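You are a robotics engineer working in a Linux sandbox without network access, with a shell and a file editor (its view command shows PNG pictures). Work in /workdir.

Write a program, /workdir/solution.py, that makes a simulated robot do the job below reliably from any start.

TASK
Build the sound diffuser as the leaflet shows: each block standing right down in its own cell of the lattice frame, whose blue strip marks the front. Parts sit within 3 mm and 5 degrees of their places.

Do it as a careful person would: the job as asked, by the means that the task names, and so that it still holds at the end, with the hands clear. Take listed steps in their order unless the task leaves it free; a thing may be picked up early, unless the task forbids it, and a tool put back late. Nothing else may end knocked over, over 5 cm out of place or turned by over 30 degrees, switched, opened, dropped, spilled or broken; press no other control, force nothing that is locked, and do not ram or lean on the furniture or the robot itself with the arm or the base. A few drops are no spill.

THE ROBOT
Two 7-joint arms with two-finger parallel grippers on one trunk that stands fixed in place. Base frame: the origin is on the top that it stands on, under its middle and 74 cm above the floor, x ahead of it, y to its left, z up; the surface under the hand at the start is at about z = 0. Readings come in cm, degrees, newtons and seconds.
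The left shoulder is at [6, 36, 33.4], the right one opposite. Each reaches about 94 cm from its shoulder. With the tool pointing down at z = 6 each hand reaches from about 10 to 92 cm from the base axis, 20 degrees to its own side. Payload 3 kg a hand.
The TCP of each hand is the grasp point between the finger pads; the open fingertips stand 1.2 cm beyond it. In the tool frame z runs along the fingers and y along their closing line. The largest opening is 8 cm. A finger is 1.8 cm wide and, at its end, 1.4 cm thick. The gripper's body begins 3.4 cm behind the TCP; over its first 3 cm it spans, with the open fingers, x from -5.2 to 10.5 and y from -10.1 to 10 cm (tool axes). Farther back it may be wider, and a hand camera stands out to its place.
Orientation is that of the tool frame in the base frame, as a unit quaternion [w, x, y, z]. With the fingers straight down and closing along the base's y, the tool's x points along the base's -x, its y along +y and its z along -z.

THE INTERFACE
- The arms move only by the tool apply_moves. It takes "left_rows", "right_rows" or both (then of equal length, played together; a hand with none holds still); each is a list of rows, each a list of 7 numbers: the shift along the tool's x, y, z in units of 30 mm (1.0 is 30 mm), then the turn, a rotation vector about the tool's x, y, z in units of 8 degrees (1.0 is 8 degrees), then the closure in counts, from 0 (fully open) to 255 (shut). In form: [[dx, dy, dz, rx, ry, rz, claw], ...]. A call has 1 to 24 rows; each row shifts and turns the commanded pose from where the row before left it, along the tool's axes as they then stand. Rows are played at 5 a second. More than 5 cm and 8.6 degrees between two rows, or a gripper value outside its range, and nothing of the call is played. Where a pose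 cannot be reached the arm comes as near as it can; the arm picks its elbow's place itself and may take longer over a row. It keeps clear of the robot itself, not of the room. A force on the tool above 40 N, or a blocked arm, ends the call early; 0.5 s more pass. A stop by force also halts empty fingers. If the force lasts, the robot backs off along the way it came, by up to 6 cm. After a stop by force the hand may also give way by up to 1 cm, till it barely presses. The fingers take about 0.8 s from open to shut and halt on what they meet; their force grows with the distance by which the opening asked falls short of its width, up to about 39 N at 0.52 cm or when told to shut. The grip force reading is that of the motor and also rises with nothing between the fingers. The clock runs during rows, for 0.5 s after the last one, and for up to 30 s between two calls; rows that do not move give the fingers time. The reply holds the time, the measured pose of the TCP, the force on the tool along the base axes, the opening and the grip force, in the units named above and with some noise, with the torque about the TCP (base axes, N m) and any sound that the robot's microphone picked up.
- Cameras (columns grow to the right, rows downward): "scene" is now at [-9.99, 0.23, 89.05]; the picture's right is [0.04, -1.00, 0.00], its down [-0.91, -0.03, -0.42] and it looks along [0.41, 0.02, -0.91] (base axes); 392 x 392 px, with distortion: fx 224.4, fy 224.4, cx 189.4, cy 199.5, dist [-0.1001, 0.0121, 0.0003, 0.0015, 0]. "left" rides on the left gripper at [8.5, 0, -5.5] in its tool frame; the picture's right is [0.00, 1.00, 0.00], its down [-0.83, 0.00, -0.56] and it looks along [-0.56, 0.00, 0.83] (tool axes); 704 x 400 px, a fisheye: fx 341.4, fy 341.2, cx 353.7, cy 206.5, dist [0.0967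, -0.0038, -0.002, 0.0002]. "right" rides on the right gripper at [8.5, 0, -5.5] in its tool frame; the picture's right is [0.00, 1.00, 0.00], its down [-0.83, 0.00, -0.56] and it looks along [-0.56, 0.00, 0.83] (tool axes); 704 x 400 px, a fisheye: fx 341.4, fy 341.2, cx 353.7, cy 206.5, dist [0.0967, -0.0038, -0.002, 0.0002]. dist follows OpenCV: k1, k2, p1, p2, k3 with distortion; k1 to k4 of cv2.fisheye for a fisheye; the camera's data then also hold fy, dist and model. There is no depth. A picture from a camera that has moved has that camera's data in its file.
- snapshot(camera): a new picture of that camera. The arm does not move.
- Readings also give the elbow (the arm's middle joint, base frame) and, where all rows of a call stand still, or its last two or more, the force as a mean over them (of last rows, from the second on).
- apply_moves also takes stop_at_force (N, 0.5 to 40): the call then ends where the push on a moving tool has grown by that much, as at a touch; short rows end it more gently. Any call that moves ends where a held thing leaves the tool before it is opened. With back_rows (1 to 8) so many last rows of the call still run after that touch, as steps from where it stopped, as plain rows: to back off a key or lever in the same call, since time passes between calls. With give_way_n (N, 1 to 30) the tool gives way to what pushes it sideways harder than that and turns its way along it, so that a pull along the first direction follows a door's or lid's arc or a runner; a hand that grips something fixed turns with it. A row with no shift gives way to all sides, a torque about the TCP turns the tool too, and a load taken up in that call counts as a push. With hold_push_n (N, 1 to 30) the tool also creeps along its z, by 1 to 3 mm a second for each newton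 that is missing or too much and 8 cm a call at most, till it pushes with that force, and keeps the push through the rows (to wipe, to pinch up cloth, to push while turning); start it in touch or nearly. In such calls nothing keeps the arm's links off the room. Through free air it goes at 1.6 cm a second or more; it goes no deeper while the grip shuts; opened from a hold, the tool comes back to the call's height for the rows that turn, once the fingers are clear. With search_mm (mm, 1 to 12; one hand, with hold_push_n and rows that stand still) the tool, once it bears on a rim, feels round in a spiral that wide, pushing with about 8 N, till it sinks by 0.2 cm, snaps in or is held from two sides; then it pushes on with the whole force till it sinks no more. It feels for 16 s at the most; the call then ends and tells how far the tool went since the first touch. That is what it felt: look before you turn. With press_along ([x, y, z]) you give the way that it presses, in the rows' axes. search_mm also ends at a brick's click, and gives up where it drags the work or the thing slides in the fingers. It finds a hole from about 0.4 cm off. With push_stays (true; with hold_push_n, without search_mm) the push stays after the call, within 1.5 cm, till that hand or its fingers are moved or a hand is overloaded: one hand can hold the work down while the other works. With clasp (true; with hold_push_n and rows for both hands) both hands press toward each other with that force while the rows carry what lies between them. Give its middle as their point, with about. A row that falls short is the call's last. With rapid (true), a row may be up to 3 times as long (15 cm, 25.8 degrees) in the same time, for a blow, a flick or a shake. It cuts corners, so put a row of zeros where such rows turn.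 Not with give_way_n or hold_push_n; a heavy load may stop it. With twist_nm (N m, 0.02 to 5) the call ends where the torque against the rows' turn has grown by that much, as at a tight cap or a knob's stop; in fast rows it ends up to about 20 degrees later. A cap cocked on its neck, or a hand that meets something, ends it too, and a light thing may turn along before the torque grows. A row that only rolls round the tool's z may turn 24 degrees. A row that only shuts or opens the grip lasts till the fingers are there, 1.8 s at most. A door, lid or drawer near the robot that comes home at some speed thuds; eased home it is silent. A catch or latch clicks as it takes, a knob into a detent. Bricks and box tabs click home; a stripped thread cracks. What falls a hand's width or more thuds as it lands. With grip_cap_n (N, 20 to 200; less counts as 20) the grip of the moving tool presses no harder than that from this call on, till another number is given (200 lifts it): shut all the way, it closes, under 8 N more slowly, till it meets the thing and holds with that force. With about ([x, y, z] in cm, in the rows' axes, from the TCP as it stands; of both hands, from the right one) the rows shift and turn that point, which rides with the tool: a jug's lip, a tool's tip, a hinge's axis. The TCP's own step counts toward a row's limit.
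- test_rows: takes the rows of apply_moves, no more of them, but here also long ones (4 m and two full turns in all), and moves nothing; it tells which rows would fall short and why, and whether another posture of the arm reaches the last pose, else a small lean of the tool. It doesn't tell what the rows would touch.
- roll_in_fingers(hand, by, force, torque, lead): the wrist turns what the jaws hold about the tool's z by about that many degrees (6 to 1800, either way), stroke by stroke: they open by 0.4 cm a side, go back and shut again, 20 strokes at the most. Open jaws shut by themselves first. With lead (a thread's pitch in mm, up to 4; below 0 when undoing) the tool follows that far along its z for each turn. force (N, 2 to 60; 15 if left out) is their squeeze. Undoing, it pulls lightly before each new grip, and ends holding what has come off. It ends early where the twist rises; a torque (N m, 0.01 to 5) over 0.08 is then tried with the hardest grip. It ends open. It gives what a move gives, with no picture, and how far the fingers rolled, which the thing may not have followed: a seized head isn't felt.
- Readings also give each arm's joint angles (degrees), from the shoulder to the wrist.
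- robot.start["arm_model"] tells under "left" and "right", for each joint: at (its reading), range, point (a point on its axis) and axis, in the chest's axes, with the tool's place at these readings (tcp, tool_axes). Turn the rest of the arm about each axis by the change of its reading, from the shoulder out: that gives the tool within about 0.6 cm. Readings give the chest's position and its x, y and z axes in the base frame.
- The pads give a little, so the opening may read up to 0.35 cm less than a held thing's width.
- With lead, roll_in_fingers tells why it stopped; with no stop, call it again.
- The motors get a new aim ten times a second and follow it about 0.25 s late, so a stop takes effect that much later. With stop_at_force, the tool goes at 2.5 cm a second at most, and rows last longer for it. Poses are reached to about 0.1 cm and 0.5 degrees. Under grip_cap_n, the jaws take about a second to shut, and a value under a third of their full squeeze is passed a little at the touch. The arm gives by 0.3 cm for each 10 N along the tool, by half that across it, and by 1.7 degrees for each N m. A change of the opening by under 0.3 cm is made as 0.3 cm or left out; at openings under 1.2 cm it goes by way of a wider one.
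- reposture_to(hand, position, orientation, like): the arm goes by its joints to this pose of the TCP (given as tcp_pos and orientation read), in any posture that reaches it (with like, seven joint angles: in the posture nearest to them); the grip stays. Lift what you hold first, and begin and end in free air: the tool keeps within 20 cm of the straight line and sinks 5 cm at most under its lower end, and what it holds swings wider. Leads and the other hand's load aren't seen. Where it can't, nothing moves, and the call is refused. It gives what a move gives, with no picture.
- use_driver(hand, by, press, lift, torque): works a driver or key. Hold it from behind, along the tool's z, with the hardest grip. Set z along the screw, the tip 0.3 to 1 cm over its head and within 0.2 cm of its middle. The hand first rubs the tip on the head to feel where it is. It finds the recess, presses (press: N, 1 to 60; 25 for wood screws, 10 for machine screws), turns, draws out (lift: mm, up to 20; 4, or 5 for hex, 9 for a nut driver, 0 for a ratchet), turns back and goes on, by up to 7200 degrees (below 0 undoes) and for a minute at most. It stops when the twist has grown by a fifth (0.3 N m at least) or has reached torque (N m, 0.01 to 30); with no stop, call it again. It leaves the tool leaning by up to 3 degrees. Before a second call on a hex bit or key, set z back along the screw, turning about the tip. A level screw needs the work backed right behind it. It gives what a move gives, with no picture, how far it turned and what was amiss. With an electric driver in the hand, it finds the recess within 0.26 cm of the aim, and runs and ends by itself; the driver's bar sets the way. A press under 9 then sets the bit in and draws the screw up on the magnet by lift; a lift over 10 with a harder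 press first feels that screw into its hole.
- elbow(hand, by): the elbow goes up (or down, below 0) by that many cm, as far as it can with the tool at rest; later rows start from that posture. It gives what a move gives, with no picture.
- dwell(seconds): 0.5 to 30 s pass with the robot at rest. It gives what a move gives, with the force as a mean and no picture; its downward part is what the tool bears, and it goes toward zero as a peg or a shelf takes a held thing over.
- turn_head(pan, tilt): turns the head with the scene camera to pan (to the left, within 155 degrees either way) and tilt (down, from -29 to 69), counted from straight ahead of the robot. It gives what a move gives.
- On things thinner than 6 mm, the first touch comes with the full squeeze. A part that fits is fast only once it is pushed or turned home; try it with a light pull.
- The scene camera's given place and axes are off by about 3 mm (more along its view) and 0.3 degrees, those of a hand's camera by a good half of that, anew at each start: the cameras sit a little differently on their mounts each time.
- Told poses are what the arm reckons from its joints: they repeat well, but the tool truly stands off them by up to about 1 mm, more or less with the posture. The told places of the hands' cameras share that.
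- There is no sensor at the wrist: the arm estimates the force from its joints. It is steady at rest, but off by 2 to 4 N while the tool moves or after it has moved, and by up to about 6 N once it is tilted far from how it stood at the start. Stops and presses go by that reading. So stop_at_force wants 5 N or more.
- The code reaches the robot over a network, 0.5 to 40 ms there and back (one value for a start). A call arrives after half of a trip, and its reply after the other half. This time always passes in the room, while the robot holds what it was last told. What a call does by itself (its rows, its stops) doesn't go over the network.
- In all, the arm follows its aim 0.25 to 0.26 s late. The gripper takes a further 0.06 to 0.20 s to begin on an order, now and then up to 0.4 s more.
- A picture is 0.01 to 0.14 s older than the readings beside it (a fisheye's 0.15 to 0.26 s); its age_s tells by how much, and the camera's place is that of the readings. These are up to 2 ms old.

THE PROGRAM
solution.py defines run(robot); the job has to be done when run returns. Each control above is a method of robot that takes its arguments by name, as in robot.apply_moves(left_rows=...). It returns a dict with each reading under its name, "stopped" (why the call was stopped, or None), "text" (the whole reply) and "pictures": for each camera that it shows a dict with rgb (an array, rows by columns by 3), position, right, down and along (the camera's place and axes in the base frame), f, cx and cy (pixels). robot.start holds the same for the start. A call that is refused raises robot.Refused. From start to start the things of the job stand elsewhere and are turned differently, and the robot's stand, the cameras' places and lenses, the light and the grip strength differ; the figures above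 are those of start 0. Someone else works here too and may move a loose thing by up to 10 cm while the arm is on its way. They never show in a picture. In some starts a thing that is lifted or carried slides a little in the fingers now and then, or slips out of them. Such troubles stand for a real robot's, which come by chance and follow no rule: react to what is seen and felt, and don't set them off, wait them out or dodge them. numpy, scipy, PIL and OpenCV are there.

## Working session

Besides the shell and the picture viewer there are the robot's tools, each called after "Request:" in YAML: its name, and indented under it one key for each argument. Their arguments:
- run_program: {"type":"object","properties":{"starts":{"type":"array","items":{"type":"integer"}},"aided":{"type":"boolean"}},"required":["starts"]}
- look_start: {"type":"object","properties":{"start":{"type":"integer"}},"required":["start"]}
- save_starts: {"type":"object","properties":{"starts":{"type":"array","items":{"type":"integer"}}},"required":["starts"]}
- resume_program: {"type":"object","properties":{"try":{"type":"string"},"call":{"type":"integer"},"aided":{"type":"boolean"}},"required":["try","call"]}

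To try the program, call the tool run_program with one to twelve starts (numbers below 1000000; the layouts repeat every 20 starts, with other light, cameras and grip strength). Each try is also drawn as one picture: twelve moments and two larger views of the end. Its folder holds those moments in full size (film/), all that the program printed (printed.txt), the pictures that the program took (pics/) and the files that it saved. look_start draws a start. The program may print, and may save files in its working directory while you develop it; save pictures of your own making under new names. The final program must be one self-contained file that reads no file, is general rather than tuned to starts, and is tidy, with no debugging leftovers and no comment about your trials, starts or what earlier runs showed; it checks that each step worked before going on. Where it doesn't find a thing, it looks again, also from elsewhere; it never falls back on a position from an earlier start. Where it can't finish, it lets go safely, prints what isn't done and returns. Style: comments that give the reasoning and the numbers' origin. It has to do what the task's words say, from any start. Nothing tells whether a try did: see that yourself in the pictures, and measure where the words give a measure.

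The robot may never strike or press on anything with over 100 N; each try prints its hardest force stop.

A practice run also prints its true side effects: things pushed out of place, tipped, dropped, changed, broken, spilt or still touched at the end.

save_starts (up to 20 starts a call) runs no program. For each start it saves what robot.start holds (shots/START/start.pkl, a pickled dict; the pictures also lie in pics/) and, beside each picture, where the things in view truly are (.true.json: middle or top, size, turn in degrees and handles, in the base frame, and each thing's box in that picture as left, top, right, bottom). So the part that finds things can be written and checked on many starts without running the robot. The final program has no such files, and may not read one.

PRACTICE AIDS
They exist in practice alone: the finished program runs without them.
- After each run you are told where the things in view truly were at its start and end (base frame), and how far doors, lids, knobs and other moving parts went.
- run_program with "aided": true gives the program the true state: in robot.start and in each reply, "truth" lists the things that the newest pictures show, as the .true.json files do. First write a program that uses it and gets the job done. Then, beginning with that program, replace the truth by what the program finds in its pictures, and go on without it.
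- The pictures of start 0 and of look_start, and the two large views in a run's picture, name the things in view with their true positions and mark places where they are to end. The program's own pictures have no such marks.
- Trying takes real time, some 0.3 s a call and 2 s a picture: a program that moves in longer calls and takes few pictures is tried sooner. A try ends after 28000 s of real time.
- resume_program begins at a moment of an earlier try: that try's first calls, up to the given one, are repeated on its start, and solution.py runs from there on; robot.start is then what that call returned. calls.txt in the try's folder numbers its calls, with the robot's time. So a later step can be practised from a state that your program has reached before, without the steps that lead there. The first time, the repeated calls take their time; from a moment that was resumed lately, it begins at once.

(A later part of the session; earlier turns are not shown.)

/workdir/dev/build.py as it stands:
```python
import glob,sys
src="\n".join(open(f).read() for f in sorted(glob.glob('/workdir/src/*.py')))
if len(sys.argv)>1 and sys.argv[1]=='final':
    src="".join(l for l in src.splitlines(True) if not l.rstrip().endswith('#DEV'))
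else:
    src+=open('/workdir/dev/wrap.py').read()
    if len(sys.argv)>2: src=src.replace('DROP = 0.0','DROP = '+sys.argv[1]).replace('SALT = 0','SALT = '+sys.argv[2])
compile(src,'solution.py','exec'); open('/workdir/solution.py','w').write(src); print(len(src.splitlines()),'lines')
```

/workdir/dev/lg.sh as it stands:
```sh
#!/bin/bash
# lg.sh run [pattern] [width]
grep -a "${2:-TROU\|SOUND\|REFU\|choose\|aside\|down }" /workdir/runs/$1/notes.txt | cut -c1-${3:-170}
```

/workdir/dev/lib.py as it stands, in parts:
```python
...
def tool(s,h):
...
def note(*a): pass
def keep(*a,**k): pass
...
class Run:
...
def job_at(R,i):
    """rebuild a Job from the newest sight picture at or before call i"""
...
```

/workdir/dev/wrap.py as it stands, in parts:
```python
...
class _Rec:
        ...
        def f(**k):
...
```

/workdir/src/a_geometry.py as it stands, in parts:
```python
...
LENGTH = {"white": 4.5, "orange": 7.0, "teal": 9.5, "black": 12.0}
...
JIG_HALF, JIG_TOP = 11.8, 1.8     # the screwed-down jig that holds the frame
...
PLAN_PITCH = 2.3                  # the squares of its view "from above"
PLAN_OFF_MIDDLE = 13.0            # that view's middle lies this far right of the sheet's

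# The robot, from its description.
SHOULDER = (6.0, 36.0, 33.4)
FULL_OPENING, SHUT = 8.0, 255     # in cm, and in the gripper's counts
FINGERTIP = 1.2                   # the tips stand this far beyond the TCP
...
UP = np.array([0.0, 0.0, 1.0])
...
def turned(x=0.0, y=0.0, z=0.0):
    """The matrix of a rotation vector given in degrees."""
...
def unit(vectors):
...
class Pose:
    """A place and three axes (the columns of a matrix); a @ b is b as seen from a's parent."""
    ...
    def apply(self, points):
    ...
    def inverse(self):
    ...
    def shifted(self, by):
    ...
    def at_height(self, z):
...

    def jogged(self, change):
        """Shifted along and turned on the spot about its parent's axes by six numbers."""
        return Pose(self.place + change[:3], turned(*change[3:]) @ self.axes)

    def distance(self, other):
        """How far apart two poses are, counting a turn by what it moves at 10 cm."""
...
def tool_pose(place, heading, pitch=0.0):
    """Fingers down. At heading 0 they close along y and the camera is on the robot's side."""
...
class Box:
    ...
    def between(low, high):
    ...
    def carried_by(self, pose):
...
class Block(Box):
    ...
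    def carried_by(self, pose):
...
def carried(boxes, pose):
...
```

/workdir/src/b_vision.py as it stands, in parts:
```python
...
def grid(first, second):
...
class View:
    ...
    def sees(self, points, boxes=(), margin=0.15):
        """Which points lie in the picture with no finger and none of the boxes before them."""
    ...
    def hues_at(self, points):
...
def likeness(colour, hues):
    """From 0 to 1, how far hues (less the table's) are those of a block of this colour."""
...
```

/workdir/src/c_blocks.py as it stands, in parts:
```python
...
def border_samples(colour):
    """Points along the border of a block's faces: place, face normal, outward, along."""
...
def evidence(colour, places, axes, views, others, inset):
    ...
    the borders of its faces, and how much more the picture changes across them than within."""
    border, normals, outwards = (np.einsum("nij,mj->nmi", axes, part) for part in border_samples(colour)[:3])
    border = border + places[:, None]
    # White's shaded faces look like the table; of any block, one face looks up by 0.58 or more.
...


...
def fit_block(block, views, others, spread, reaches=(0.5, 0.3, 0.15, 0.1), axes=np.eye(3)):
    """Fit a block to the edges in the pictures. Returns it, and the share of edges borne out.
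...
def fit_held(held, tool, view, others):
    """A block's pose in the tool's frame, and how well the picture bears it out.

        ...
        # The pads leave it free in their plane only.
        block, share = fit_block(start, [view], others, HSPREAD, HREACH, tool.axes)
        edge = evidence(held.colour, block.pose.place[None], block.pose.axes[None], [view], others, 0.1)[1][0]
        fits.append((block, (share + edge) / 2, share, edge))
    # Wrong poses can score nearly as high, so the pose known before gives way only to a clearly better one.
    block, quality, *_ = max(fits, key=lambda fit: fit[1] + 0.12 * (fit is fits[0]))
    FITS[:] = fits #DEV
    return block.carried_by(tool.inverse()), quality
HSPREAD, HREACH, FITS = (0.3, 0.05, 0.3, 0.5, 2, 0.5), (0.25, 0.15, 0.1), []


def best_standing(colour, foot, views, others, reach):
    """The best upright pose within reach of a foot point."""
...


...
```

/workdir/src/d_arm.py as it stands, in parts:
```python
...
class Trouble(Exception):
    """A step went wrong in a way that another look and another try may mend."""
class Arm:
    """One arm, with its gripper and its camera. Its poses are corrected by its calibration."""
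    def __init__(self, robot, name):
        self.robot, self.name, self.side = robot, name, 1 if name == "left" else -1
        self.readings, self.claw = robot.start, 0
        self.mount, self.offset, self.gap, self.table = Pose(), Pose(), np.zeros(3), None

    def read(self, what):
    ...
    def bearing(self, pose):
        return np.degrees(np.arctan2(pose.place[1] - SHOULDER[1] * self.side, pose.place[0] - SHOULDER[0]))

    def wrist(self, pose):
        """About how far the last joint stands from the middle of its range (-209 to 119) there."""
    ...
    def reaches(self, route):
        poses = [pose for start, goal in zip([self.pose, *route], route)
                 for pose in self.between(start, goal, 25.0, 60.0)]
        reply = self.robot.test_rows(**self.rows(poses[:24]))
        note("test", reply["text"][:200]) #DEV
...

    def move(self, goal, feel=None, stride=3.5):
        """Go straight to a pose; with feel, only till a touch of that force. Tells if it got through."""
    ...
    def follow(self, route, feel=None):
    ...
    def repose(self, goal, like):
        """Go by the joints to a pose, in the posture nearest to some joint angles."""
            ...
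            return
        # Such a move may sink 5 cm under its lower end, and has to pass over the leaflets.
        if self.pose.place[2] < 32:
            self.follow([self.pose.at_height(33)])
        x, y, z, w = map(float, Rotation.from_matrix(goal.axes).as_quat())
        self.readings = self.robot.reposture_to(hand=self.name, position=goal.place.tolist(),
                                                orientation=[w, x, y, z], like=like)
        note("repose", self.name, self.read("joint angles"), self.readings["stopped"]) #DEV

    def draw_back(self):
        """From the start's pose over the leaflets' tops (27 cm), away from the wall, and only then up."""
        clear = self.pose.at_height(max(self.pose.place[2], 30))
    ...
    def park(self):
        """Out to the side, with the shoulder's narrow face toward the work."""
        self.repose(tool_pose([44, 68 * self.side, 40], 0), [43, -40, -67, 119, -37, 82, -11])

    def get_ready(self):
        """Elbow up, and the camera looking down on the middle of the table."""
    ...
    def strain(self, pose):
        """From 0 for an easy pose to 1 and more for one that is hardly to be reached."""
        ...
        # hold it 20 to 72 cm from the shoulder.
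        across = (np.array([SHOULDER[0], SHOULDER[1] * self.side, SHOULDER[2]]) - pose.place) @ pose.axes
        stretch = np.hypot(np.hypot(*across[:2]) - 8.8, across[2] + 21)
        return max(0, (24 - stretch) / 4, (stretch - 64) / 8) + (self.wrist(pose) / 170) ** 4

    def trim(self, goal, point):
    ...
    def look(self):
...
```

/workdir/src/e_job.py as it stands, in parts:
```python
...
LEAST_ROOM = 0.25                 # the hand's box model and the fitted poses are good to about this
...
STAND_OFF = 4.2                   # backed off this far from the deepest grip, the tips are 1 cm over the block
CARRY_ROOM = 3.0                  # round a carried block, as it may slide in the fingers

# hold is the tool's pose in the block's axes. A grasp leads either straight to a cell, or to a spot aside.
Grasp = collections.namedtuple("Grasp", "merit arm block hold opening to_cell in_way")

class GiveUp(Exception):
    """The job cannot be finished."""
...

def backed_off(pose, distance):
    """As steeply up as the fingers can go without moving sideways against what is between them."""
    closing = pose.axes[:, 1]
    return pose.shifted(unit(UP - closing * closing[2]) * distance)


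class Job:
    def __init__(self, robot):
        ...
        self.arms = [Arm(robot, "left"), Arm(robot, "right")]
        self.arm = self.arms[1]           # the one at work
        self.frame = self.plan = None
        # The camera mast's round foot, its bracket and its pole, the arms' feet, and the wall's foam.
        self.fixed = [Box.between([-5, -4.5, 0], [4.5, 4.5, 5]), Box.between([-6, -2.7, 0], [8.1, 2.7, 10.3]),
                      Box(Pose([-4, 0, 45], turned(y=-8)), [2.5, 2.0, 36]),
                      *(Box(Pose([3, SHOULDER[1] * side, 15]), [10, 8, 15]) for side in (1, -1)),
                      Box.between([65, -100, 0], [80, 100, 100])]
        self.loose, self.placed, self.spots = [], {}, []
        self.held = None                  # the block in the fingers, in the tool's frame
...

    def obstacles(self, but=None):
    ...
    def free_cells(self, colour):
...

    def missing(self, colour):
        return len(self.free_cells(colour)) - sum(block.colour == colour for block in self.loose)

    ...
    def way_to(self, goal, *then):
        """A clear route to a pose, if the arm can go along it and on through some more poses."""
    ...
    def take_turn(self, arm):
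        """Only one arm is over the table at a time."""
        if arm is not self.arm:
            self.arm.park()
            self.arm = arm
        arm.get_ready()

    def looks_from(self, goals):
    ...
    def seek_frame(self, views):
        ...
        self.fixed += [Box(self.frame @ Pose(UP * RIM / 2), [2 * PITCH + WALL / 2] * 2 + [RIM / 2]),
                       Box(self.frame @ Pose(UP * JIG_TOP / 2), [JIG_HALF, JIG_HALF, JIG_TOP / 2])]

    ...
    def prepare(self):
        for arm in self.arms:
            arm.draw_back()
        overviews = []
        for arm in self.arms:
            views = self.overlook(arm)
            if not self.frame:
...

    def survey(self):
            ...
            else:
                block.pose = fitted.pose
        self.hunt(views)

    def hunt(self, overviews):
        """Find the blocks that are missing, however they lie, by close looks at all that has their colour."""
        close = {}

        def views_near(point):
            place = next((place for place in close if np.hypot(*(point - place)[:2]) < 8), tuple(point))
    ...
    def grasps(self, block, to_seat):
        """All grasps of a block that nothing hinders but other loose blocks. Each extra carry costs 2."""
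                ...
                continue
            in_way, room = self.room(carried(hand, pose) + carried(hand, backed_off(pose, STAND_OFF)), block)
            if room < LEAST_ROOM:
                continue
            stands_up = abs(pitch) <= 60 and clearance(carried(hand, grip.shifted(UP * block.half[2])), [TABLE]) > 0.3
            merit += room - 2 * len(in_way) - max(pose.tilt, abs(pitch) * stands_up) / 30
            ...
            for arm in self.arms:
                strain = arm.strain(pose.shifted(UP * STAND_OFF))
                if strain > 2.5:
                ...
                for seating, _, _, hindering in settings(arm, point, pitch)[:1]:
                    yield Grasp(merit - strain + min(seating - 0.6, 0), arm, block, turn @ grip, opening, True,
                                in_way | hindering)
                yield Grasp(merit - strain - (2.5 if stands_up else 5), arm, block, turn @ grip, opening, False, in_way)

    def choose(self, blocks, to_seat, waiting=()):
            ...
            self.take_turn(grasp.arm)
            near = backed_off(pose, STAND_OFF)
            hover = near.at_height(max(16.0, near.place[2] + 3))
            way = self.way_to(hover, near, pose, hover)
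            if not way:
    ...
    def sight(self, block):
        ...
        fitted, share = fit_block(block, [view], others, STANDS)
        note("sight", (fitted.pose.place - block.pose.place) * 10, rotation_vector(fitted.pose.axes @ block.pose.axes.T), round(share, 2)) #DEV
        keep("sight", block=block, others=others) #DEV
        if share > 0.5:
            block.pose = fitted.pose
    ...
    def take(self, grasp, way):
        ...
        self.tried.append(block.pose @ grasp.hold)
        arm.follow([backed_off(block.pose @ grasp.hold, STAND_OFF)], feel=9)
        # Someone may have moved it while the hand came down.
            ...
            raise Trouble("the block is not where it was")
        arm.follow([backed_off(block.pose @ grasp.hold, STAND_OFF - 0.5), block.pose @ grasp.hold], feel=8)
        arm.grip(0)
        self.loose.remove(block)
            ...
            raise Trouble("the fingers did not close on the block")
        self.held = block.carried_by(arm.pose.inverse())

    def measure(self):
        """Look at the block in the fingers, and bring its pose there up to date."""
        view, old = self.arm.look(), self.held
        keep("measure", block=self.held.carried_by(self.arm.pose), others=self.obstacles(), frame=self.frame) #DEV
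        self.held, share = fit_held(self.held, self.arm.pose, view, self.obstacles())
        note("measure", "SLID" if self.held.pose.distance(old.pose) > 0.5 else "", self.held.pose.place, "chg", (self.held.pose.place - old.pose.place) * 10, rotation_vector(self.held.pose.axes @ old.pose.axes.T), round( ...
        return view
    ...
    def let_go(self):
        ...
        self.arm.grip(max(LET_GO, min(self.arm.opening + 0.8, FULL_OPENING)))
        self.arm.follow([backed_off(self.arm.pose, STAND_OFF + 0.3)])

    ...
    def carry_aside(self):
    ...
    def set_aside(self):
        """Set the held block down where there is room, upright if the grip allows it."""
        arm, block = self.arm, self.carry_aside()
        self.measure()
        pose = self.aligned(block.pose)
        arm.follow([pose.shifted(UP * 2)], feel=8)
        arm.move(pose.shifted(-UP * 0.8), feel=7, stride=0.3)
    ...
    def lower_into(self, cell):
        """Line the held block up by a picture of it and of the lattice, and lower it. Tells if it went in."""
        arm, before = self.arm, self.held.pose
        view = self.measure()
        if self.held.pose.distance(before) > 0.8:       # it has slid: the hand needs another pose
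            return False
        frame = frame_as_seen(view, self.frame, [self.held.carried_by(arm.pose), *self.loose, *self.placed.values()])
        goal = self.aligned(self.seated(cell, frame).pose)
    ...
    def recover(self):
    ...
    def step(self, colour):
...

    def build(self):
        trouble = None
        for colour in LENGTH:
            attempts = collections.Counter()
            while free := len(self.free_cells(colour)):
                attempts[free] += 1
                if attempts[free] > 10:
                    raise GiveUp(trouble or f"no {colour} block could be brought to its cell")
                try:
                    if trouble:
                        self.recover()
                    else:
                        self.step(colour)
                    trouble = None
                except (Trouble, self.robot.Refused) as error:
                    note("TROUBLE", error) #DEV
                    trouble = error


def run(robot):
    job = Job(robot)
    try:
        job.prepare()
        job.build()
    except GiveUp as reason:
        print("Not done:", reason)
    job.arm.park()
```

```bash
cd /workdir && python3 - <<'E'
def sub(fn,pairs):
    s=open(fn).read()
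    for a,b in pairs:
        assert s.count(a)==1,(fn,a[:60],s.count(a)); s=s.replace(a,b)
    open(fn,'w').write(s)
sub('src/c_blocks.py',[
('''    border, normals, outwards = (np.einsum("nij,mj->nmi", axes, part) for part in border_samples(colour)[:3])
''','''    border, normals, outwards = (part @ axes.transpose(0, 2, 1) for part in border_samples(colour)[:3])
'''),
('''fit_block(start, [view], others, HSPREAD, HREACH, tool.axes)''','''fit_block(start, [view], others, (0.3, 0.05, 0.3, 0.5, 2, 0.5), (0.25, 0.15, 0.1), tool.axes)'''),
('''        fits.append((block, (share + edge) / 2, share, edge))''','''        fits.append((block, (share + edge) / 2))'''),
('''    block, quality, *_ = max(fits, key=lambda fit: fit[1] + 0.12 * (fit is fits[0]))''','''    block, quality = max(fits, key=lambda fit: fit[1] + 0.1 * (fit is fits[0]))'''),
('''HSPREAD, HREACH, FITS = (0.3, 0.05, 0.3, 0.5, 2, 0.5), (0.25, 0.15, 0.1), []
''','''FITS = [] #DEV
'''),
('''def best_standing(''','''def top_is_wrong(block, views, others):
    """Whether the pictures show the place of a block's top well, and not in the block's colour."""
    x, y = grid(*[np.linspace(-1.2, 1.2, 5)] * 2)
    points = block.pose.apply(np.stack([x, y, block.half[2] + 0 * x], -1))
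    tones = np.concatenate([likeness(block.colour, view.hues_at(points) - view.table)[view.sees(points, others)]
                            for view in views])
    note("top", block.colour, len(tones), tones.mean() if len(tones) else 0) #DEV
    return len(tones) >= 25 and tones.mean() < 0.05


def best_standing('''),
])
sub('src/a_geometry.py',[
('''    def jogged(self, change):
        """Shifted along and turned on the spot about its parent's axes by six numbers."""
        return Pose(self.place + change[:3], turned(*change[3:]) @ self.axes)

''',''),
])
sub('src/d_arm.py',[
('''        self.readings, self.claw = robot.start, 0
''','''        self.shoulder = np.array(SHOULDER) * [1, self.side, 1]
        self.readings, self.claw = robot.start, 0
'''),
('''        return np.degrees(np.arctan2(pose.place[1] - SHOULDER[1] * self.side, pose.place[0] - SHOULDER[0]))''',
'''        x, y, _ = pose.place - self.shoulder
        return np.degrees(np.arctan2(y, x))'''),
('''        poses = [pose for start, goal in zip([self.pose, *route], route)
                 for pose in self.between(start, goal, 25.0, 60.0)]
        reply''','''        """Ask whether the arm can follow a route, in rows as like the real ones as 24 of them allow."""
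        for coarse in (1, 1.5, 2, 3, 5, 8):
            poses = [pose for start, goal in zip([self.pose, *route], route)
                     for pose in self.between(start, goal, 3.5 * coarse, 8.0 * coarse)]
            if len(poses) <= 24:
                break
        reply'''),
('''        # Such a move may sink 5 cm under its lower end, and has to pass over the leaflets.
        if self.pose.place[2] < 32:
            self.follow([self.pose.at_height(33)])
''','''        # Such a move may sink 5 cm under its lower end and has to pass over the leaflets. It also
        # swings wide, so it begins well away from the wall.
        for way in (UP * (33 - self.pose.place[2]), [min(0, 39 - self.pose.place[0]), 0, 0]):
            if max(way[2], -way[0]) > 1:
                self.move(self.pose.shifted(way))
'''),
('''self.read("joint angles"), self.readings["stopped"]) #DEV
''','''self.read("joint angles"), self.readings["stopped"]) #DEV
        if self.readings["stopped"]:
            raise Trouble(self.readings["stopped"])
'''),
('''        self.repose(tool_pose([44, 68 * self.side, 40], 0), [43, -40, -67, 119, -37, 82, -11])''',
'''        self.repose(tool_pose([39, 64 * self.side, 39], 0), [41, -59, -59, 129, -47, 91, 0])'''),
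('''        across = (np.array([SHOULDER[0], SHOULDER[1] * self.side, SHOULDER[2]]) - pose.place) @ pose.axes
        stretch = np.hypot(np.hypot(*across[:2]) - 8.8, across[2] + 21)
        return max(0, (24 - stretch) / 4, (stretch - 64) / 8) + (self.wrist(pose) / 170) ** 4
''','''        wrist = pose.apply([*8.8 * unit(pose.inverse().apply(self.shoulder)[:2]), -21]) - self.shoulder
        stretch, outward = np.linalg.norm(wrist), unit(pose.place - self.shoulder - UP * (pose.place - self.shoulder)[2])
        # With the elbow up, the arm's two links (33 and 39 cm) set how far the forearm slants outward.
        # The fingers can slant only 33 degrees more than that.
        forearm = 78 + np.degrees(np.arcsin(wrist[2] / stretch)
                                  - np.arccos(min(1, (39 ** 2 + stretch ** 2 - 33 ** 2) / (2 * 39 * stretch))))
        fingers = np.degrees(np.arcsin(pose.axes[:, 2] @ outward))
        return (max(0, (24 - stretch) / 4, (stretch - 64) / 8) + max(0, fingers - forearm) / 20
                + (self.wrist(pose) / 170) ** 4)
'''),
])
sub('src/e_job.py',[
('''# hold is the tool's pose in the block's axes. A grasp leads either straight to a cell, or to a spot aside.
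Grasp = collections.namedtuple("Grasp", "merit arm block hold opening to_cell in_way")''',
'''# hold is the tool's pose in the block's axes, and the hand comes in and leaves along away. A grasp
# leads either straight to a cell, or to a spot aside. in_way are the loose blocks that must go first.
Grasp = collections.namedtuple("Grasp", "merit arm block hold away opening to_cell in_way")'''),
('''def backed_off(pose, distance):
    """As steeply up as the fingers can go without moving sideways against what is between them."""
    closing = pose.axes[:, 1]
    return pose.shifted(unit(UP - closing * closing[2]) * distance)
''','''def upward(pose):
    """As steeply up as the fingers can go without moving sideways against what is between them."""
    closing = pose.axes[:, 1]
    return unit(UP - closing * closing[2])
'''),
('''        # The camera mast's round foot, its bracket and its pole, the arms' feet, and the wall's foam.
        self.fixed = [Box.between([-5, -4.5, 0], [4.5, 4.5, 5]), Box.between([-6, -2.7, 0], [8.1, 2.7, 10.3]),
                      Box(Pose([-4, 0, 45], turned(y=-8)), [2.5, 2.0, 36]),
                      *(Box(Pose([3, SHOULDER[1] * side, 15]), [10, 8, 15]) for side in (1, -1)),
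                      Box.between([65, -100, 0], [80, 100, 100])]
''','''        # The camera mast's round foot, its neck, the plate that juts out over it, its pole; the arms' feet.
        self.fixed = [Box.between([-5, -4.6, 0], [4.6, 4.6, 5]), Box.between([-5, -2.7, 0], [4.6, 2.7, 10.3]),
                      Box.between([-6, -2.7, 7.5], [8.1, 2.7, 10.5]),
                      Box(Pose([-4, 0, 45], turned(y=-8)), [2.5, 2.0, 36]),
                      *(Box(Pose([3, SHOULDER[1] * side, 15]), [10, 8, 15]) for side in (1, -1))]
'''),
('''        if arm is not self.arm:
            self.arm.park()
            self.arm = arm
        arm.get_ready()
''','''        self.arm.get_ready()
        if arm is not self.arm:
            self.arm.park()
            self.arm = arm
            arm.get_ready()
'''),
('''                       Box(self.frame @ Pose(UP * JIG_TOP / 2), [JIG_HALF, JIG_HALF, JIG_TOP / 2])]''',
'''                       Box(self.frame @ Pose(UP * JIG_TOP / 2), [JIG_HALF, JIG_HALF, JIG_TOP / 2]),
                       Box(self.frame @ Pose([WALL_BEHIND + 10, 0, 50]), [10, 100, 50])]'''),
('''            arm.draw_back()
        overviews = []
''','''            arm.draw_back()
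        self.arms[1].park()
        overviews = []
'''),
('''        self.arm = self.arms[1]           # the one at work''','''        self.arm = self.arms[0]           # the one at work'''),
('''                block.pose = fitted.pose
        self.hunt(views)
''','''                block.pose = fitted.pose
        self.hunt(views)
        upset = [cell for cell, block in self.placed.items() if top_is_wrong(block, views, self.obstacles(but=block))]
        for cell in upset:
            note("UPSET", cell) #DEV
            self.last_seen = self.placed.pop(cell).pose.place
            self.hunt(views)
'''),
('''            in_way, room = self.room(carried(hand, pose) + carried(hand, backed_off(pose, STAND_OFF)), block)
            if room < LEAST_ROOM:
                continue
''','''            # Under something that juts out, the hand has to come in along its fingers.
            for away in (upward(pose), -pose.axes[:, 2]):
                shifts = (0 * UP, away * STAND_OFF, away * STAND_OFF + UP * 4)
                in_way, room = self.room([box for shift in shifts for box in carried(hand, pose.shifted(shift))], block)
                if room > LEAST_ROOM:
                    break
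            else:
                continue
'''),
('''                strain = arm.strain(pose.shifted(UP * STAND_OFF))''','''                strain = arm.strain(pose.shifted(away * STAND_OFF))'''),
('''                    yield Grasp(merit - strain + min(seating - 0.6, 0), arm, block, turn @ grip, opening, True,
                                in_way | hindering)
                yield Grasp(merit - strain - (2.5 if stands_up else 5), arm, block, turn @ grip, opening, False, in_way)''',
'''                    yield Grasp(merit - strain + min(seating - 0.6, 0), arm, block, turn @ grip, away, opening,
                                True, in_way | hindering)
                yield Grasp(merit - strain - (2.5 if stands_up else 5), arm, block, turn @ grip, away, opening,
                            False, in_way)'''),
('''            near = backed_off(pose, STAND_OFF)
''','''            near = pose.shifted(grasp.away * STAND_OFF)
'''),
('''            way = self.way_to(hover, near, pose, hover)''','''            way = self.way_to(hover, near, pose, near, hover)'''),
('''        arm.follow([backed_off(block.pose @ grasp.hold, STAND_OFF)], feel=9)''','''        arm.follow([self.tried[-1].shifted(grasp.away * STAND_OFF)], feel=9)'''),
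('''        arm.follow([backed_off(block.pose @ grasp.hold, STAND_OFF - 0.5), block.pose @ grasp.hold], feel=8)
''','''        pose = block.pose @ grasp.hold
        arm.follow([pose.shifted(grasp.away * (STAND_OFF - 0.5)), pose], feel=8)
'''),
('''        self.held = block.carried_by(arm.pose.inverse())
''','''        self.held = block.carried_by(arm.pose.inverse())
        arm.follow([arm.pose.shifted(grasp.away * STAND_OFF)])
'''),
('''        """Look at the block in the fingers, and bring its pose there up to date."""
        view, old = self.arm.look(), self.held
        keep("measure", block=self.held.carried_by(self.arm.pose), others=self.obstacles(), frame=self.frame) #DEV
        self.held, share = fit_held(self.held, self.arm.pose, view, self.obstacles())
''','''        """Bring the held block's pose up to date. Returns the picture, or None if the block has slid."""
        view, old = self.arm.look(), self.held
        keep("measure", block=self.held.carried_by(self.arm.pose), others=self.obstacles(), frame=self.frame) #DEV
        self.held = fit_held(self.held, self.arm.pose, view, self.obstacles())[0]
        share = max(f[1] for f in FITS) #DEV
'''),
('''round(share, 2)) #DEV
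        return view
''','''round(share, 2)) #DEV
        return view if self.held.pose.distance(old.pose) < 0.8 else None
'''),
('''        self.arm.follow([backed_off(self.arm.pose, STAND_OFF + 0.3)])''','''        self.arm.follow([self.arm.pose.shifted(upward(self.arm.pose) * (STAND_OFF + 0.3))])'''),
('''        arm, block = self.arm, self.carry_aside()
        self.measure()
        pose''','''        arm, block = self.arm, self.carry_aside()
        if not self.measure():
            block = self.carry_aside()
        pose'''),
('''        arm, before = self.arm, self.held.pose
        view = self.measure()
        if self.held.pose.distance(before) > 0.8:       # it has slid: the hand needs another pose
            return False
''','''        arm, view = self.arm, self.measure()
        if not view:
            return False
'''),
('''    def build(self):
        trouble = None
        for colour in LENGTH:
            attempts = collections.Counter()
            while free := len(self.free_cells(colour)):
                attempts[free] += 1
                if attempts[free] > 10:
                    raise GiveUp(trouble or f"no {colour} block could be brought to its cell")
                try:
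                    if trouble:
                        self.recover()
                    else:
                        self.step(colour)
                    trouble = None
                except (Trouble, self.robot.Refused) as error:
                    note("TROUBLE", error) #DEV
                    trouble = error


def run(robot):
    job = Job(robot)
    try:
        job.prepare()
        job.build()
    except GiveUp as reason:
        print("Not done:", reason)
    job.arm.park()
''','''    def build(self):
        """Seat the colours in the leaflet's order, till a last look over the table finds all cells filled."""
        trouble, checked, attempts = None, False, collections.Counter()
        while self.to_do() or not checked:
            attempts[len(self.placed)] += 1
            if attempts[len(self.placed)] > ATTEMPTS:
                raise GiveUp(trouble or "no block could be brought to its cell")
            try:
                checked = False
                if trouble or not self.to_do():
                    self.recover()
                    checked = True
                else:
                    self.step(self.to_do()[0])
                trouble = None
            except (Trouble, self.robot.Refused) as error:
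                note("TROUBLE", error) #DEV
                trouble = error

    def withdraw(self):
        """Leave the hands empty and clear of the work. A block still held is lowered till it rests."""
        arm = self.arm
        if arm.holds_block:
            arm.move(arm.pose.at_height(FINGERTIP), feel=7, stride=1.0)
        if arm.claw == SHUT:
            self.let_go()
        arm.get_ready()


def run(robot):
    job = Job(robot)
    try:
        job.prepare()
        job.build()
    except (GiveUp, Trouble, robot.Refused) as reason:
        left_over = ", ".join(job.to_do()) if job.plan else "all sixteen"
        print(f"Not done ({reason}). Blocks that are not in their cells: {left_over or 'none known'}.")
    try:
        job.withdraw()
    except (Trouble, robot.Refused) as reason:
        print(f"The {job.arm.name} hand could not be drawn back ({reason}).")
'''),
('''    def missing(self, colour):''','''    def to_do(self):
        return [colour for colour in LENGTH for _ in self.free_cells(colour)]

    def missing(self, colour):'''),
('''CARRY_ROOM = 3.0                  # round a carried block, as it may slide in the fingers
''','''CARRY_ROOM = 3.0                  # round a carried block, as it may slide in the fingers
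ATTEMPTS = 14                     # moves and recoveries that one block may take
'''),
])
sub('src/a_geometry.py',[('''PLAN_OFF_MIDDLE = 13.0            # that view's middle lies this far right of the sheet's
''','''PLAN_OFF_MIDDLE = 13.0            # that view's middle lies this far right of the sheet's
WALL_BEHIND = 34.0                # from the frame's middle to the foam on the wall behind the bench
''')])
E
cat > /tmp/k7.py <<'E'
exec(open('/workdir/dev/lib.py').read())
R=Run('018_start16'); j,b=job_at(R,260); j.fixed=Job(_Rb).fixed+j.fixed[6:]
w=[x for x in j.loose if x.colour=='white' and x.pose.place[0]<10][0]
t=time.time(); G=sorted(j.grasps(w,True),key=lambda g:-g.merit); print(len(G),time.time()-t)
for g in G[:8]: p=w.pose@g.hold; print(g.arm.name,round(p.heading),round(p.tilt),g.away,g.opening,g.to_cell,len(g.in_way),round(g.merit,2))
A=Arm(_Rb,'left'); print(A.strain(tool_pose([38.5,39.7,8],-60,-48)),A.strain(tool_pose([38.5,-3,20],-60,-48)),A.strain(tool_pose([38.5,39.7,8],180,-48)),A.strain(tool_pose([34,36,4],0,0)),A.strain(tool_pose([30,0,4],-90,0)))
E
python3 /tmp/k7.py; python3 dev/build.py
```

```text
36 0.5519857406616211
right 2 48 [0.74 0.02 0.67] 5.6 False 0 -2.76
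left 2 48 [0.74 0.02 0.67] 5.6 False 0 -2.83
right 2 48 [0.74 0.02 0.67] 4.7 False 0 -2.99
left 2 48 [0.74 0.02 0.67] 4.7 False 0 -3.05
right 2 48 [0.74 0.02 0.67] 5.6 False 0 -3.12
left 2 48 [0.74 0.02 0.67] 5.6 False 0 -3.18
right 2 48 [0.74 0.02 0.67] 4.7 False 0 -3.35
left 2 48 [0.74 0.02 0.67] 4.7 False 0 -3.41
1.1031618743459843 1.7503074931535492 0.4799190122826905 0.9368308224225333 1.9590447761607323e-05
1473 lines
```

Request:
run_program:
  starts: [16,1,6,7,8,9]
  aided: true

```text
start 16: the program ran to its end; ended at 651 s after 775 calls; force stops 0; side effects: none; picture: runs/019_start16/film.png
truly, at the start (base frame, cm): white block middle [18.8, 25.4, 2.3], turned -107.0 degrees; white block middle [12.8, 5.5, 2.3], turned -54.0 degrees; white block middle [8.2, -5.3, 2.3], turned -86.0 degrees; white block middle [21.4, -18.7, 2.3], turned -92.0 degrees; orange block middle [26.4, 25.1, 3.5], turned -80.0 degrees; orange block middle [26.5, 18.9, 3.5], turned -100.0 degrees; orange block middle [27.2, -13.1, 3.5], turned -88.0 degrees; orange block middle [27.4, -24.1, 3.5], turned -105.0 degrees; teal block middle [34.2, 24.3, 4.8], turned -70.0 degrees; teal block middle [33.7, 18.2, 4.8], turned -94.0 degrees; teal block middle [34.1, -13.3, 4.8], turned -89.0 degrees; teal block middle [34.0, -24.2, 4.8], turned -73.0 degrees; black block middle [42.9, 27.9, 6.0], turned -120.0 degrees; black block middle [40.7, 20.8, 6.0], turned -83.0 degrees; black block middle [41.8, -13.3, 6.0], turned -86.0 degrees; black block middle [41.5, -23.2, 6.0], turned -70.0 degrees
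truly, at the end (base frame, cm): white block middle [23.8, 23.1, 1.9], turned -144.0 degrees; white block middle [36.6, 4.7, 3.8], turned -90.0 degrees; white block middle [11.4, -5.1, 2.3], turned -86.0 degrees; white block middle [23.4, 0.3, 3.8], turned 0.0 degrees; orange block middle [47.9, -36.0, 3.5], turned -150.0 degrees; orange block middle [26.7, 18.7, 3.5], turned -103.0 degrees; orange block middle [27.2, -13.1, 3.5], turned -88.0 degrees; orange block middle [27.4, -24.1, 3.5], turned -105.0 degrees; teal block middle [34.2, 24.3, 4.8], turned -70.0 degrees; teal block middle [33.7, 18.2, 4.8], turned -94.0 degrees; teal block middle [34.1, -13.3, 4.8], turned -89.0 degrees; teal block middle [34.0, -24.2, 4.8], turned -73.0 degrees; black block middle [42.9, 27.9, 6.0], turned -120.0 degrees; black block middle [40.7, 20.8, 6.0], turned -83.0 degrees; black block middle [41.8, -13.3, 6.0], turned -86.0 degrees; black block middle [41.5, -23.2, 6.0], turned -70.0 degrees
Not done (there is no spot to set the block down). Blocks that are not in their cells: white, white, orange, orange, orange, orange, teal, teal, teal, teal, black, black, black, black.
cpu 116 robot 650 calls 775 troubles 14 drops 0 slid 0

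start 1: the program ran to its end; ended at 922 s after 647 calls; force stops 0; side effects: none; picture: runs/019_start1/film.png
truly, at the start (base frame, cm): white block middle [25.1, 24.3, 2.3], turned -86.0 degrees; white block middle [18.3, 13.4, 2.3], turned -110.0 degrees; white block middle [20.9, -18.7, 2.3], turned -80.0 degrees; white block middle [21.6, -27.1, 2.3], turned -73.0 degrees; orange block middle [31.3, 21.4, 3.5], turned -87.0 degrees; orange block middle [32.8, 13.5, 3.5], turned -83.0 degrees; orange block middle [34.4, -18.5, 3.5], turned -86.0 degrees; orange block middle [32.8, -25.0, 3.5], turned -93.0 degrees; teal block middle [39.3, 23.5, 4.8], turned -72.0 degrees; teal block middle [39.4, 14.2, 4.8], turned -73.0 degrees; teal block middle [40.3, -18.8, 4.8], turned -94.0 degrees; teal block middle [38.3, -25.2, 4.8], turned -88.0 degrees; black block middle [46.4, 23.4, 6.0], turned -69.0 degrees; black block middle [46.1, 15.6, 6.0], turned -108.0 degrees; black block middle [46.7, -19.0, 6.0], turned -93.0 degrees; black block middle [42.8, -31.1, 6.0], turned -75.0 degrees
truly, at the end (base frame, cm): white block middle [37.2, -9.1, 3.8], turned 180.0 degrees; white block middle [41.6, -0.4, 3.8], turned 180.0 degrees; white block middle [28.5, -4.7, 3.8], turned -90.0 degrees; white block middle [32.9, 4.1, 3.8], turned 0.0 degrees; orange block middle [28.5, 4.1, 5.0], turned 90.0 degrees; orange block middle [32.9, -4.8, 5.0], turned 90.0 degrees; orange block middle [37.2, -0.4, 5.0], turned 0.0 degrees; orange block middle [41.6, -9.1, 5.0], turned 89.0 degrees; teal block middle [37.2, -4.7, 6.3], turned -180.0 degrees; teal block middle [41.6, 4.1, 6.3], turned -1.0 degrees; teal block middle [32.8, -9.1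, 6.3], turned 1.0 degrees; teal block middle [28.4, -0.3, 6.3], turned -90.0 degrees; black block middle [41.6, -4.7, 7.5], turned -179.0 degrees; black block middle [28.4, -9.1, 7.5], turned 180.0 degrees; black block middle [32.9, -0.4, 7.5], turned 180.0 degrees; black block middle [37.3, 4.0, 7.5], turned 180.0 degrees
cpu 89 robot 922 calls 647 troubles 0 drops 0 slid 0

start 6: the program ran to its end; ended at 907 s after 642 calls; force stops 0; side effects: none; picture: runs/019_start6/film.png
truly, at the start (base frame, cm): white block middle [18.4, 3.1, 2.3], turned -116.0 degrees; white block middle [25.0, 9.9, 2.3], turned -87.0 degrees; white block middle [19.1, -25.1, 2.3], turned -102.0 degrees; white block middle [23.8, -32.5, 2.3], turned -110.0 degrees; orange block middle [31.6, 15.7, 3.5], turned -99.0 degrees; orange block middle [34.1, 8.8, 3.5], turned -78.0 degrees; orange block middle [31.8, -23.2, 3.5], turned -73.0 degrees; orange block middle [31.2, -30.4, 3.5], turned -126.0 degrees; teal block middle [37.8, 15.6, 4.8], turned -92.0 degrees; teal block middle [40.4, 10.0, 4.8], turned -96.0 degrees; teal block middle [41.0, -24.2, 4.8], turned -88.0 degrees; teal block middle [40.2, -34.0, 4.8], turned -74.0 degrees; black block middle [36.4, 21.9, 6.0], turned -109.0 degrees; black block middle [46.7, 13.0, 6.0], turned -87.0 degrees; black block middle [47.0, -22.9, 6.0], turned -89.0 degrees; black block middle [49.2, -32.9, 6.0], turned -95.0 degrees
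truly, at the end (base frame, cm): white block middle [41.6, -5.3, 3.8], turned 180.0 degrees; white block middle [28.4, -9.7, 3.8], turned 0.0 degrees; white block middle [32.8, -0.9, 3.8], turned -180.0 degrees; white block middle [37.2, -14.1, 3.8], turned 0.0 degrees; orange block middle [28.4, -1.0, 5.0], turned -90.0 degrees; orange block middle [41.7, -14.1, 5.0], turned -90.0 degrees; orange block middle [32.8, -9.8, 5.0], turned -90.0 degrees; orange block middle [37.3, -5.3, 5.0], turned 90.0 degrees; teal block middle [32.8, -14.1, 6.3], turned -90.0 degrees; teal block middle [37.2, -9.8, 6.3], turned 180.0 degrees; teal block middle [28.4, -5.3, 6.3], turned 0.0 degrees; teal block middle [41.6, -0.9, 6.3], turned 0.0 degrees; black block middle [28.4, -14.1, 7.5], turned 1.0 degrees; black block middle [32.9, -5.4, 7.5], turned 0.0 degrees; black block middle [41.6, -9.8, 7.5], turned -180.0 degrees; black block middle [37.2, -0.9, 7.5], turned 0.0 degrees
cpu 91 robot 907 calls 642 troubles 0 drops 0 slid 0

start 7: the program ran to its end; ended at 1055 s after 766 calls; force stops 0; side effects: none; picture: runs/019_start7/film.png
truly, at the start (base frame, cm): white block middle [18.4, 11.1, 2.3], turned -55.0 degrees; white block middle [17.8, 4.3, 2.3], turned -96.0 degrees; white block middle [14.2, -13.4, 2.3], turned -108.0 degrees; white block middle [13.9, -22.4, 2.3], turned -127.0 degrees; orange block middle [33.1, 23.8, 3.5], turned -56.0 degrees; orange block middle [31.3, 14.5, 3.5], turned -98.0 degrees; orange block middle [33.0, -18.4, 3.5], turned -105.0 degrees; orange block middle [32.1, -26.6, 3.5], turned -97.0 degrees; teal block middle [39.7, 19.5, 4.8], turned -91.0 degrees; teal block middle [39.4, 13.5, 4.8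], turned -88.0 degrees; teal block middle [45.3, -19.3, 4.8], turned -82.0 degrees; teal block middle [39.0, -27.8, 4.8], turned -56.0 degrees; black block middle [42.5, 25.9, 6.0], turned -95.0 degrees; black block middle [47.0, 13.6, 6.0], turned -80.0 degrees; black block middle [52.5, -17.9, 6.0], turned -82.0 degrees; black block middle [46.6, -25.6, 6.0], turned -107.0 degrees
truly, at the end (base frame, cm): white block middle [28.3, -4.7, 3.8], turned -90.0 degrees; white block middle [32.8, 4.1, 3.8], turned -90.0 degrees; white block middle [37.2, -9.1, 3.8], turned -90.0 degrees; orange block middle [37.2, -0.3, 5.0], turned 90.0 degrees; orange block middle [28.4, 4.1, 5.0], turned 90.0 degrees; orange block middle [32.8, -4.7, 5.0], turned 90.0 degrees; orange block middle [41.6, -9.1, 5.0], turned -90.0 degrees; teal block middle [41.6, 4.1, 6.3], turned -90.0 degrees; teal block middle [28.3, -0.3, 6.3], turned 179.0 degrees; teal block middle [37.2, -4.8, 6.3], turned -90.0 degrees; teal block middle [32.7, -9.1, 6.3], turned 0.0 degrees; black block middle [28.3, -9.1, 7.5], turned 180.0 degrees; black block middle [37.2, 4.1, 7.5], turned 0.0 degrees; black block middle [41.6, -4.7, 7.5], turned 91.0 degrees; black block middle [32.8, -0.3, 7.5], turned 0.0 degrees; lattice frame middle [34.5, -2.5, 1.8], turned -90.0 degrees
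cpu 111 robot 1055 calls 766 troubles 2 drops 0 slid 0

start 8: the program ran to its end; ended at 967 s after 654 calls; force stops 0; side effects: none; picture: runs/019_start8/film.png
truly, at the start (base frame, cm): white block middle [23.5, 21.9, 2.3], turned -104.0 degrees; white block middle [17.1, 4.8, 2.3], turned -69.0 degrees; white block middle [13.2, -10.4, 2.3], turned -122.0 degrees; white block middle [19.4, -27.0, 2.3], turned -120.0 degrees; orange block middle [31.1, 20.6, 3.5], turned -112.0 degrees; orange block middle [31.4, 14.5, 3.5], turned -90.0 degrees; orange block middle [33.1, -18.9, 3.5], turned -88.0 degrees; orange block middle [32.3, -24.8, 3.5], turned -93.0 degrees; teal block middle [41.0, 26.2, 4.8], turned 98.0 degrees; teal block middle [40.4, 14.9, 4.8], turned -102.0 degrees; teal block middle [39.1, -18.5, 4.8], turned -82.0 degrees; teal block middle [38.7, -29.8, 4.8], turned -85.0 degrees; black block middle [47.4, 20.8, 6.0], turned -92.0 degrees; black block middle [47.6, 14.5, 6.0], turned -86.0 degrees; black block middle [46.8, -17.4, 6.0], turned -86.0 degrees; black block middle [45.9, -28.0, 6.0], turned -78.0 degrees
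truly, at the end (base frame, cm): white block middle [32.8, 4.1, 3.8], turned 180.0 degrees; white block middle [41.6, -0.4, 3.8], turned 180.0 degrees; white block middle [28.4, -4.7, 3.8], turned 0.0 degrees; white block middle [37.2, -9.1, 3.8], turned -90.0 degrees; orange block middle [41.6, -9.2, 5.0], turned -90.0 degrees; orange block middle [37.3, -0.3, 5.0], turned 180.0 degrees; orange block middle [28.5, 4.1, 5.0], turned -90.0 degrees; orange block middle [32.8, -4.7, 5.0], turned -180.0 degrees; teal block middle [32.8, -9.2, 6.3], turned 90.0 degrees; teal block middle [41.6, 4.1, 6.3], turned 180.0 degrees; teal block middle [37.2, -4.8, 6.3], turned 0.0 degrees; teal block middle [28.4, -0.3, 6.3], turned 0.0 degrees; black block middle [28.4, -9.1, 7.5], turned -180.0 degrees; black block middle [41.6, -4.7, 7.5], turned 180.0 degrees; black block middle [32.8, -0.4, 7.5], turned 180.0 degrees; black block middle [37.2, 4.1, 7.5], turned 180.0 degrees
cpu 87 robot 966 calls 654 troubles 0 drops 0 slid 0

start 9: the program ran to its end; ended at 905 s after 638 calls; force stops 0; side effects: none; picture: runs/019_start9/film.png
truly, at the start (base frame, cm): white block middle [17.0, 22.9, 2.3], turned -79.0 degrees; white block middle [15.4, 15.0, 2.3], turned -82.0 degrees; white block middle [14.1, 2.2, 2.3], turned -59.0 degrees; white block middle [21.2, -10.0, 2.3], turned -54.0 degrees; orange block middle [32.4, 33.3, 3.5], turned -107.0 degrees; orange block middle [32.1, 24.7, 3.5], turned -105.0 degrees; orange block middle [30.5, -7.5, 3.5], turned -90.0 degrees; orange block middle [31.3, -17.4, 3.5], turned -124.0 degrees; teal block middle [38.9, 33.9, 4.8], turned -79.0 degrees; teal block middle [38.5, 26.8, 4.8], turned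 -87.0 degrees; teal block middle [40.2, -8.9, 4.8], turned -87.0 degrees; teal block middle [45.6, -17.0, 4.8], turned -92.0 degrees; black block middle [46.1, 30.5, 6.0], turned -115.0 degrees; black block middle [47.6, 23.5, 6.0], turned -90.0 degrees; black block middle [47.1, -8.8, 6.0], turned -102.0 degrees; black block middle [54.3, -12.0, 6.0], turned -111.0 degrees
truly, at the end (base frame, cm): white block middle [32.8, 14.1, 3.8], turned -90.0 degrees; white block middle [41.6, 9.7, 3.8], turned -90.0 degrees; white block middle [28.4, 5.4, 3.8], turned -90.0 degrees; white block middle [37.2, 0.9, 3.8], turned -90.0 degrees; orange block middle [37.1, 9.7, 5.0], turned 90.0 degrees; orange block middle [41.5, 0.9, 5.0], turned -91.0 degrees; orange block middle [28.4, 14.2, 5.0], turned 90.0 degrees; orange block middle [32.8, 5.3, 5.0], turned 0.0 degrees; teal block middle [37.2, 5.3, 6.3], turned 180.0 degrees; teal block middle [28.4, 9.7, 6.3], turned -90.0 degrees; teal block middle [41.5, 14.1, 6.3], turned 0.0 degrees; teal block middle [32.7, 0.9, 6.3], turned -90.0 degrees; black block middle [37.1, 14.1, 7.5], turned -90.0 degrees; black block middle [28.3, 0.9, 7.5], turned 180.0 degrees; black block middle [41.5, 5.4, 7.5], turned -90.0 degrees; black block middle [32.7, 9.7, 7.5], turned 0.0 degrees
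cpu 86 robot 905 calls 638 troubles 0 drops 0 slid 0
```

```bash
cd /workdir; dev/lg.sh 019_start16 "TROU\|SOUND\|REFU\|choose\|aside\|down \|hunt\|gone\|SLID" 190 | head -32; echo; dev/lg.sh 019_start7 "TROU\|SOUND\|REFU\|ASIDE\|aside\|down \|hunt\|gone\|SLID" 190 | head -20; for s in 1 6 7 8 9; do grep -a " top " runs/019_start$s/notes.txt | tail -16 | awk '{printf "%s%s:%s ", substr($4,1,1),$5,$6}'; echo; done
```

```text
 79  109.4 choose left white [ 21.3  -18.72   2.24] 179 tilt 0 depth 1.00 5.60 merit 1.38 cell in_way 0 failed 0
 96  132.6 TROUBLE the block slipped out of the fingers
134  173.5 hunt white [26.  2.  8.] [26.12  1.72  5.15] lean 1.29 q 0.65 3
137  189.0 choose right white [26.12  1.72  5.15] 66 tilt 1 depth 1.00 5.60 merit 1.35 cell in_way 0 failed 0
171  228.8 choose right white [12.76  5.49  2.32] -144 tilt 12 depth 0.60 5.60 merit 0.40 cell in_way 0 failed 0
188  251.3 TROUBLE the block slipped out of the fingers
227  297.2 hunt white [23.  0.  8.] [23.05  0.43  3.92] lean 7.02 q 0.00 3
250  338.8 hunt white [ 7. 11.  4.] [ 7.05 11.34  2.3 ] lean 0.96 q 0.62 3
253  350.8 choose right white [ 7.05 11.34  2.3 ] -93 tilt 1 depth 1.00 5.60 merit 0.99 cell in_way 0 failed 0
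293  407.1 choose right white [18.74 25.47  2.32] 163 tilt 12 depth 1.00 5.60 merit -1.75 cell in_way 1 failed 0
294  407.1 choose right orange [26.3  25.12  3.62] 101 tilt 0 depth 0.60 4.70 merit -2.32 ASIDE in_way 0 failed 0
310  425.1 aside [ 48.  -36.    3.5] 0 30 0 failed 0
318  439.8 down [-0.04 -0.02  0.07]
326  448.8 choose right white [18.74 25.47  2.32] 163 tilt 12 depth 1.00 5.60 merit 0.25 cell in_way 0 failed 0
343  469.3 TROUBLE the block slipped out of the fingers
392  521.7 hunt white [24. 23.  4.] [23.7  23.13  1.84] lean 88.59 q 0.63 3
395  536.3 choose right white [ 8.16 -5.32  2.31] 3 tilt 48 depth 2.00 5.60 merit -3.07 ASIDE in_way 0 failed 0
439  556.2 TROUBLE there is no spot to set the block down
472  560.7 TROUBLE there is no spot to set the block down
505  567.5 TROUBLE there is no spot to set the block down
538  574.2 TROUBLE there is no spot to set the block down
571  581.3 TROUBLE there is no spot to set the block down
604  589.0 TROUBLE there is no spot to set the block down
637  595.7 TROUBLE there is no spot to set the block down
670  602.9 TROUBLE there is no spot to set the block down
703  610.1 TROUBLE there is no spot to set the block down
736  616.6 TROUBLE there is no spot to set the block down
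769  624.2 TROUBLE there is no spot to set the block down

574  766.2 TROUBLE the block slipped out of the fingers
613  810.9 hunt black [43. 25.  7.] [42.36 25.87  6.12] lean 0.09 q 0.60 3
671  910.5 TROUBLE the block slipped out of the fingers
711  955.6 hunt black [ 52. -18.  12.] [ 52.62 -17.91   6.09] lean 0.12 q 0.68 3
w44:0.22 w45:0.84 w60:0.88 w59:0.66 o75:1.00 o60:0.92 o65:0.78 o25:1.00 t45:1.00 t90:1.00 t75:1.00 t66:1.00 b75:0.70 b55:0.94 b35:0.99 b57:0.99 
w41:0.41 w35:0.73 w70:0.89 w54:0.72 o55:0.66 o53:0.56 o90:1.00 o50:1.00 t50:1.00 t75:1.00 t75:1.00 t48:1.00 b25:0.99 b75:0.95 b58:0.98 b75:0.86 
w45:0.78 w45:0.25 w60:0.89 w59:0.72 o60:0.96 o75:1.00 o25:1.00 o65:0.80 t75:1.00 t45:1.00 t90:1.00 t66:1.00 b55:0.94 b55:0.99 b75:0.76 b35:1.00 
w45:0.53 w45:0.58 w60:0.90 w60:0.88 o60:0.71 o75:0.99 o65:0.78 o25:1.00 t75:1.00 t40:1.00 t95:1.00 t70:1.00 b75:0.83 b63:0.90 b35:0.99 b63:0.96 
w25:0.51 w50:0.66 w45:0.73 w75:0.60 o70:0.99 o55:0.81 o46:0.42 o50:1.00 t85:1.00 t45:1.00 t75:1.00 t62:1.00 b65:0.94 b57:0.96 b25:0.99 b75:0.87 
```

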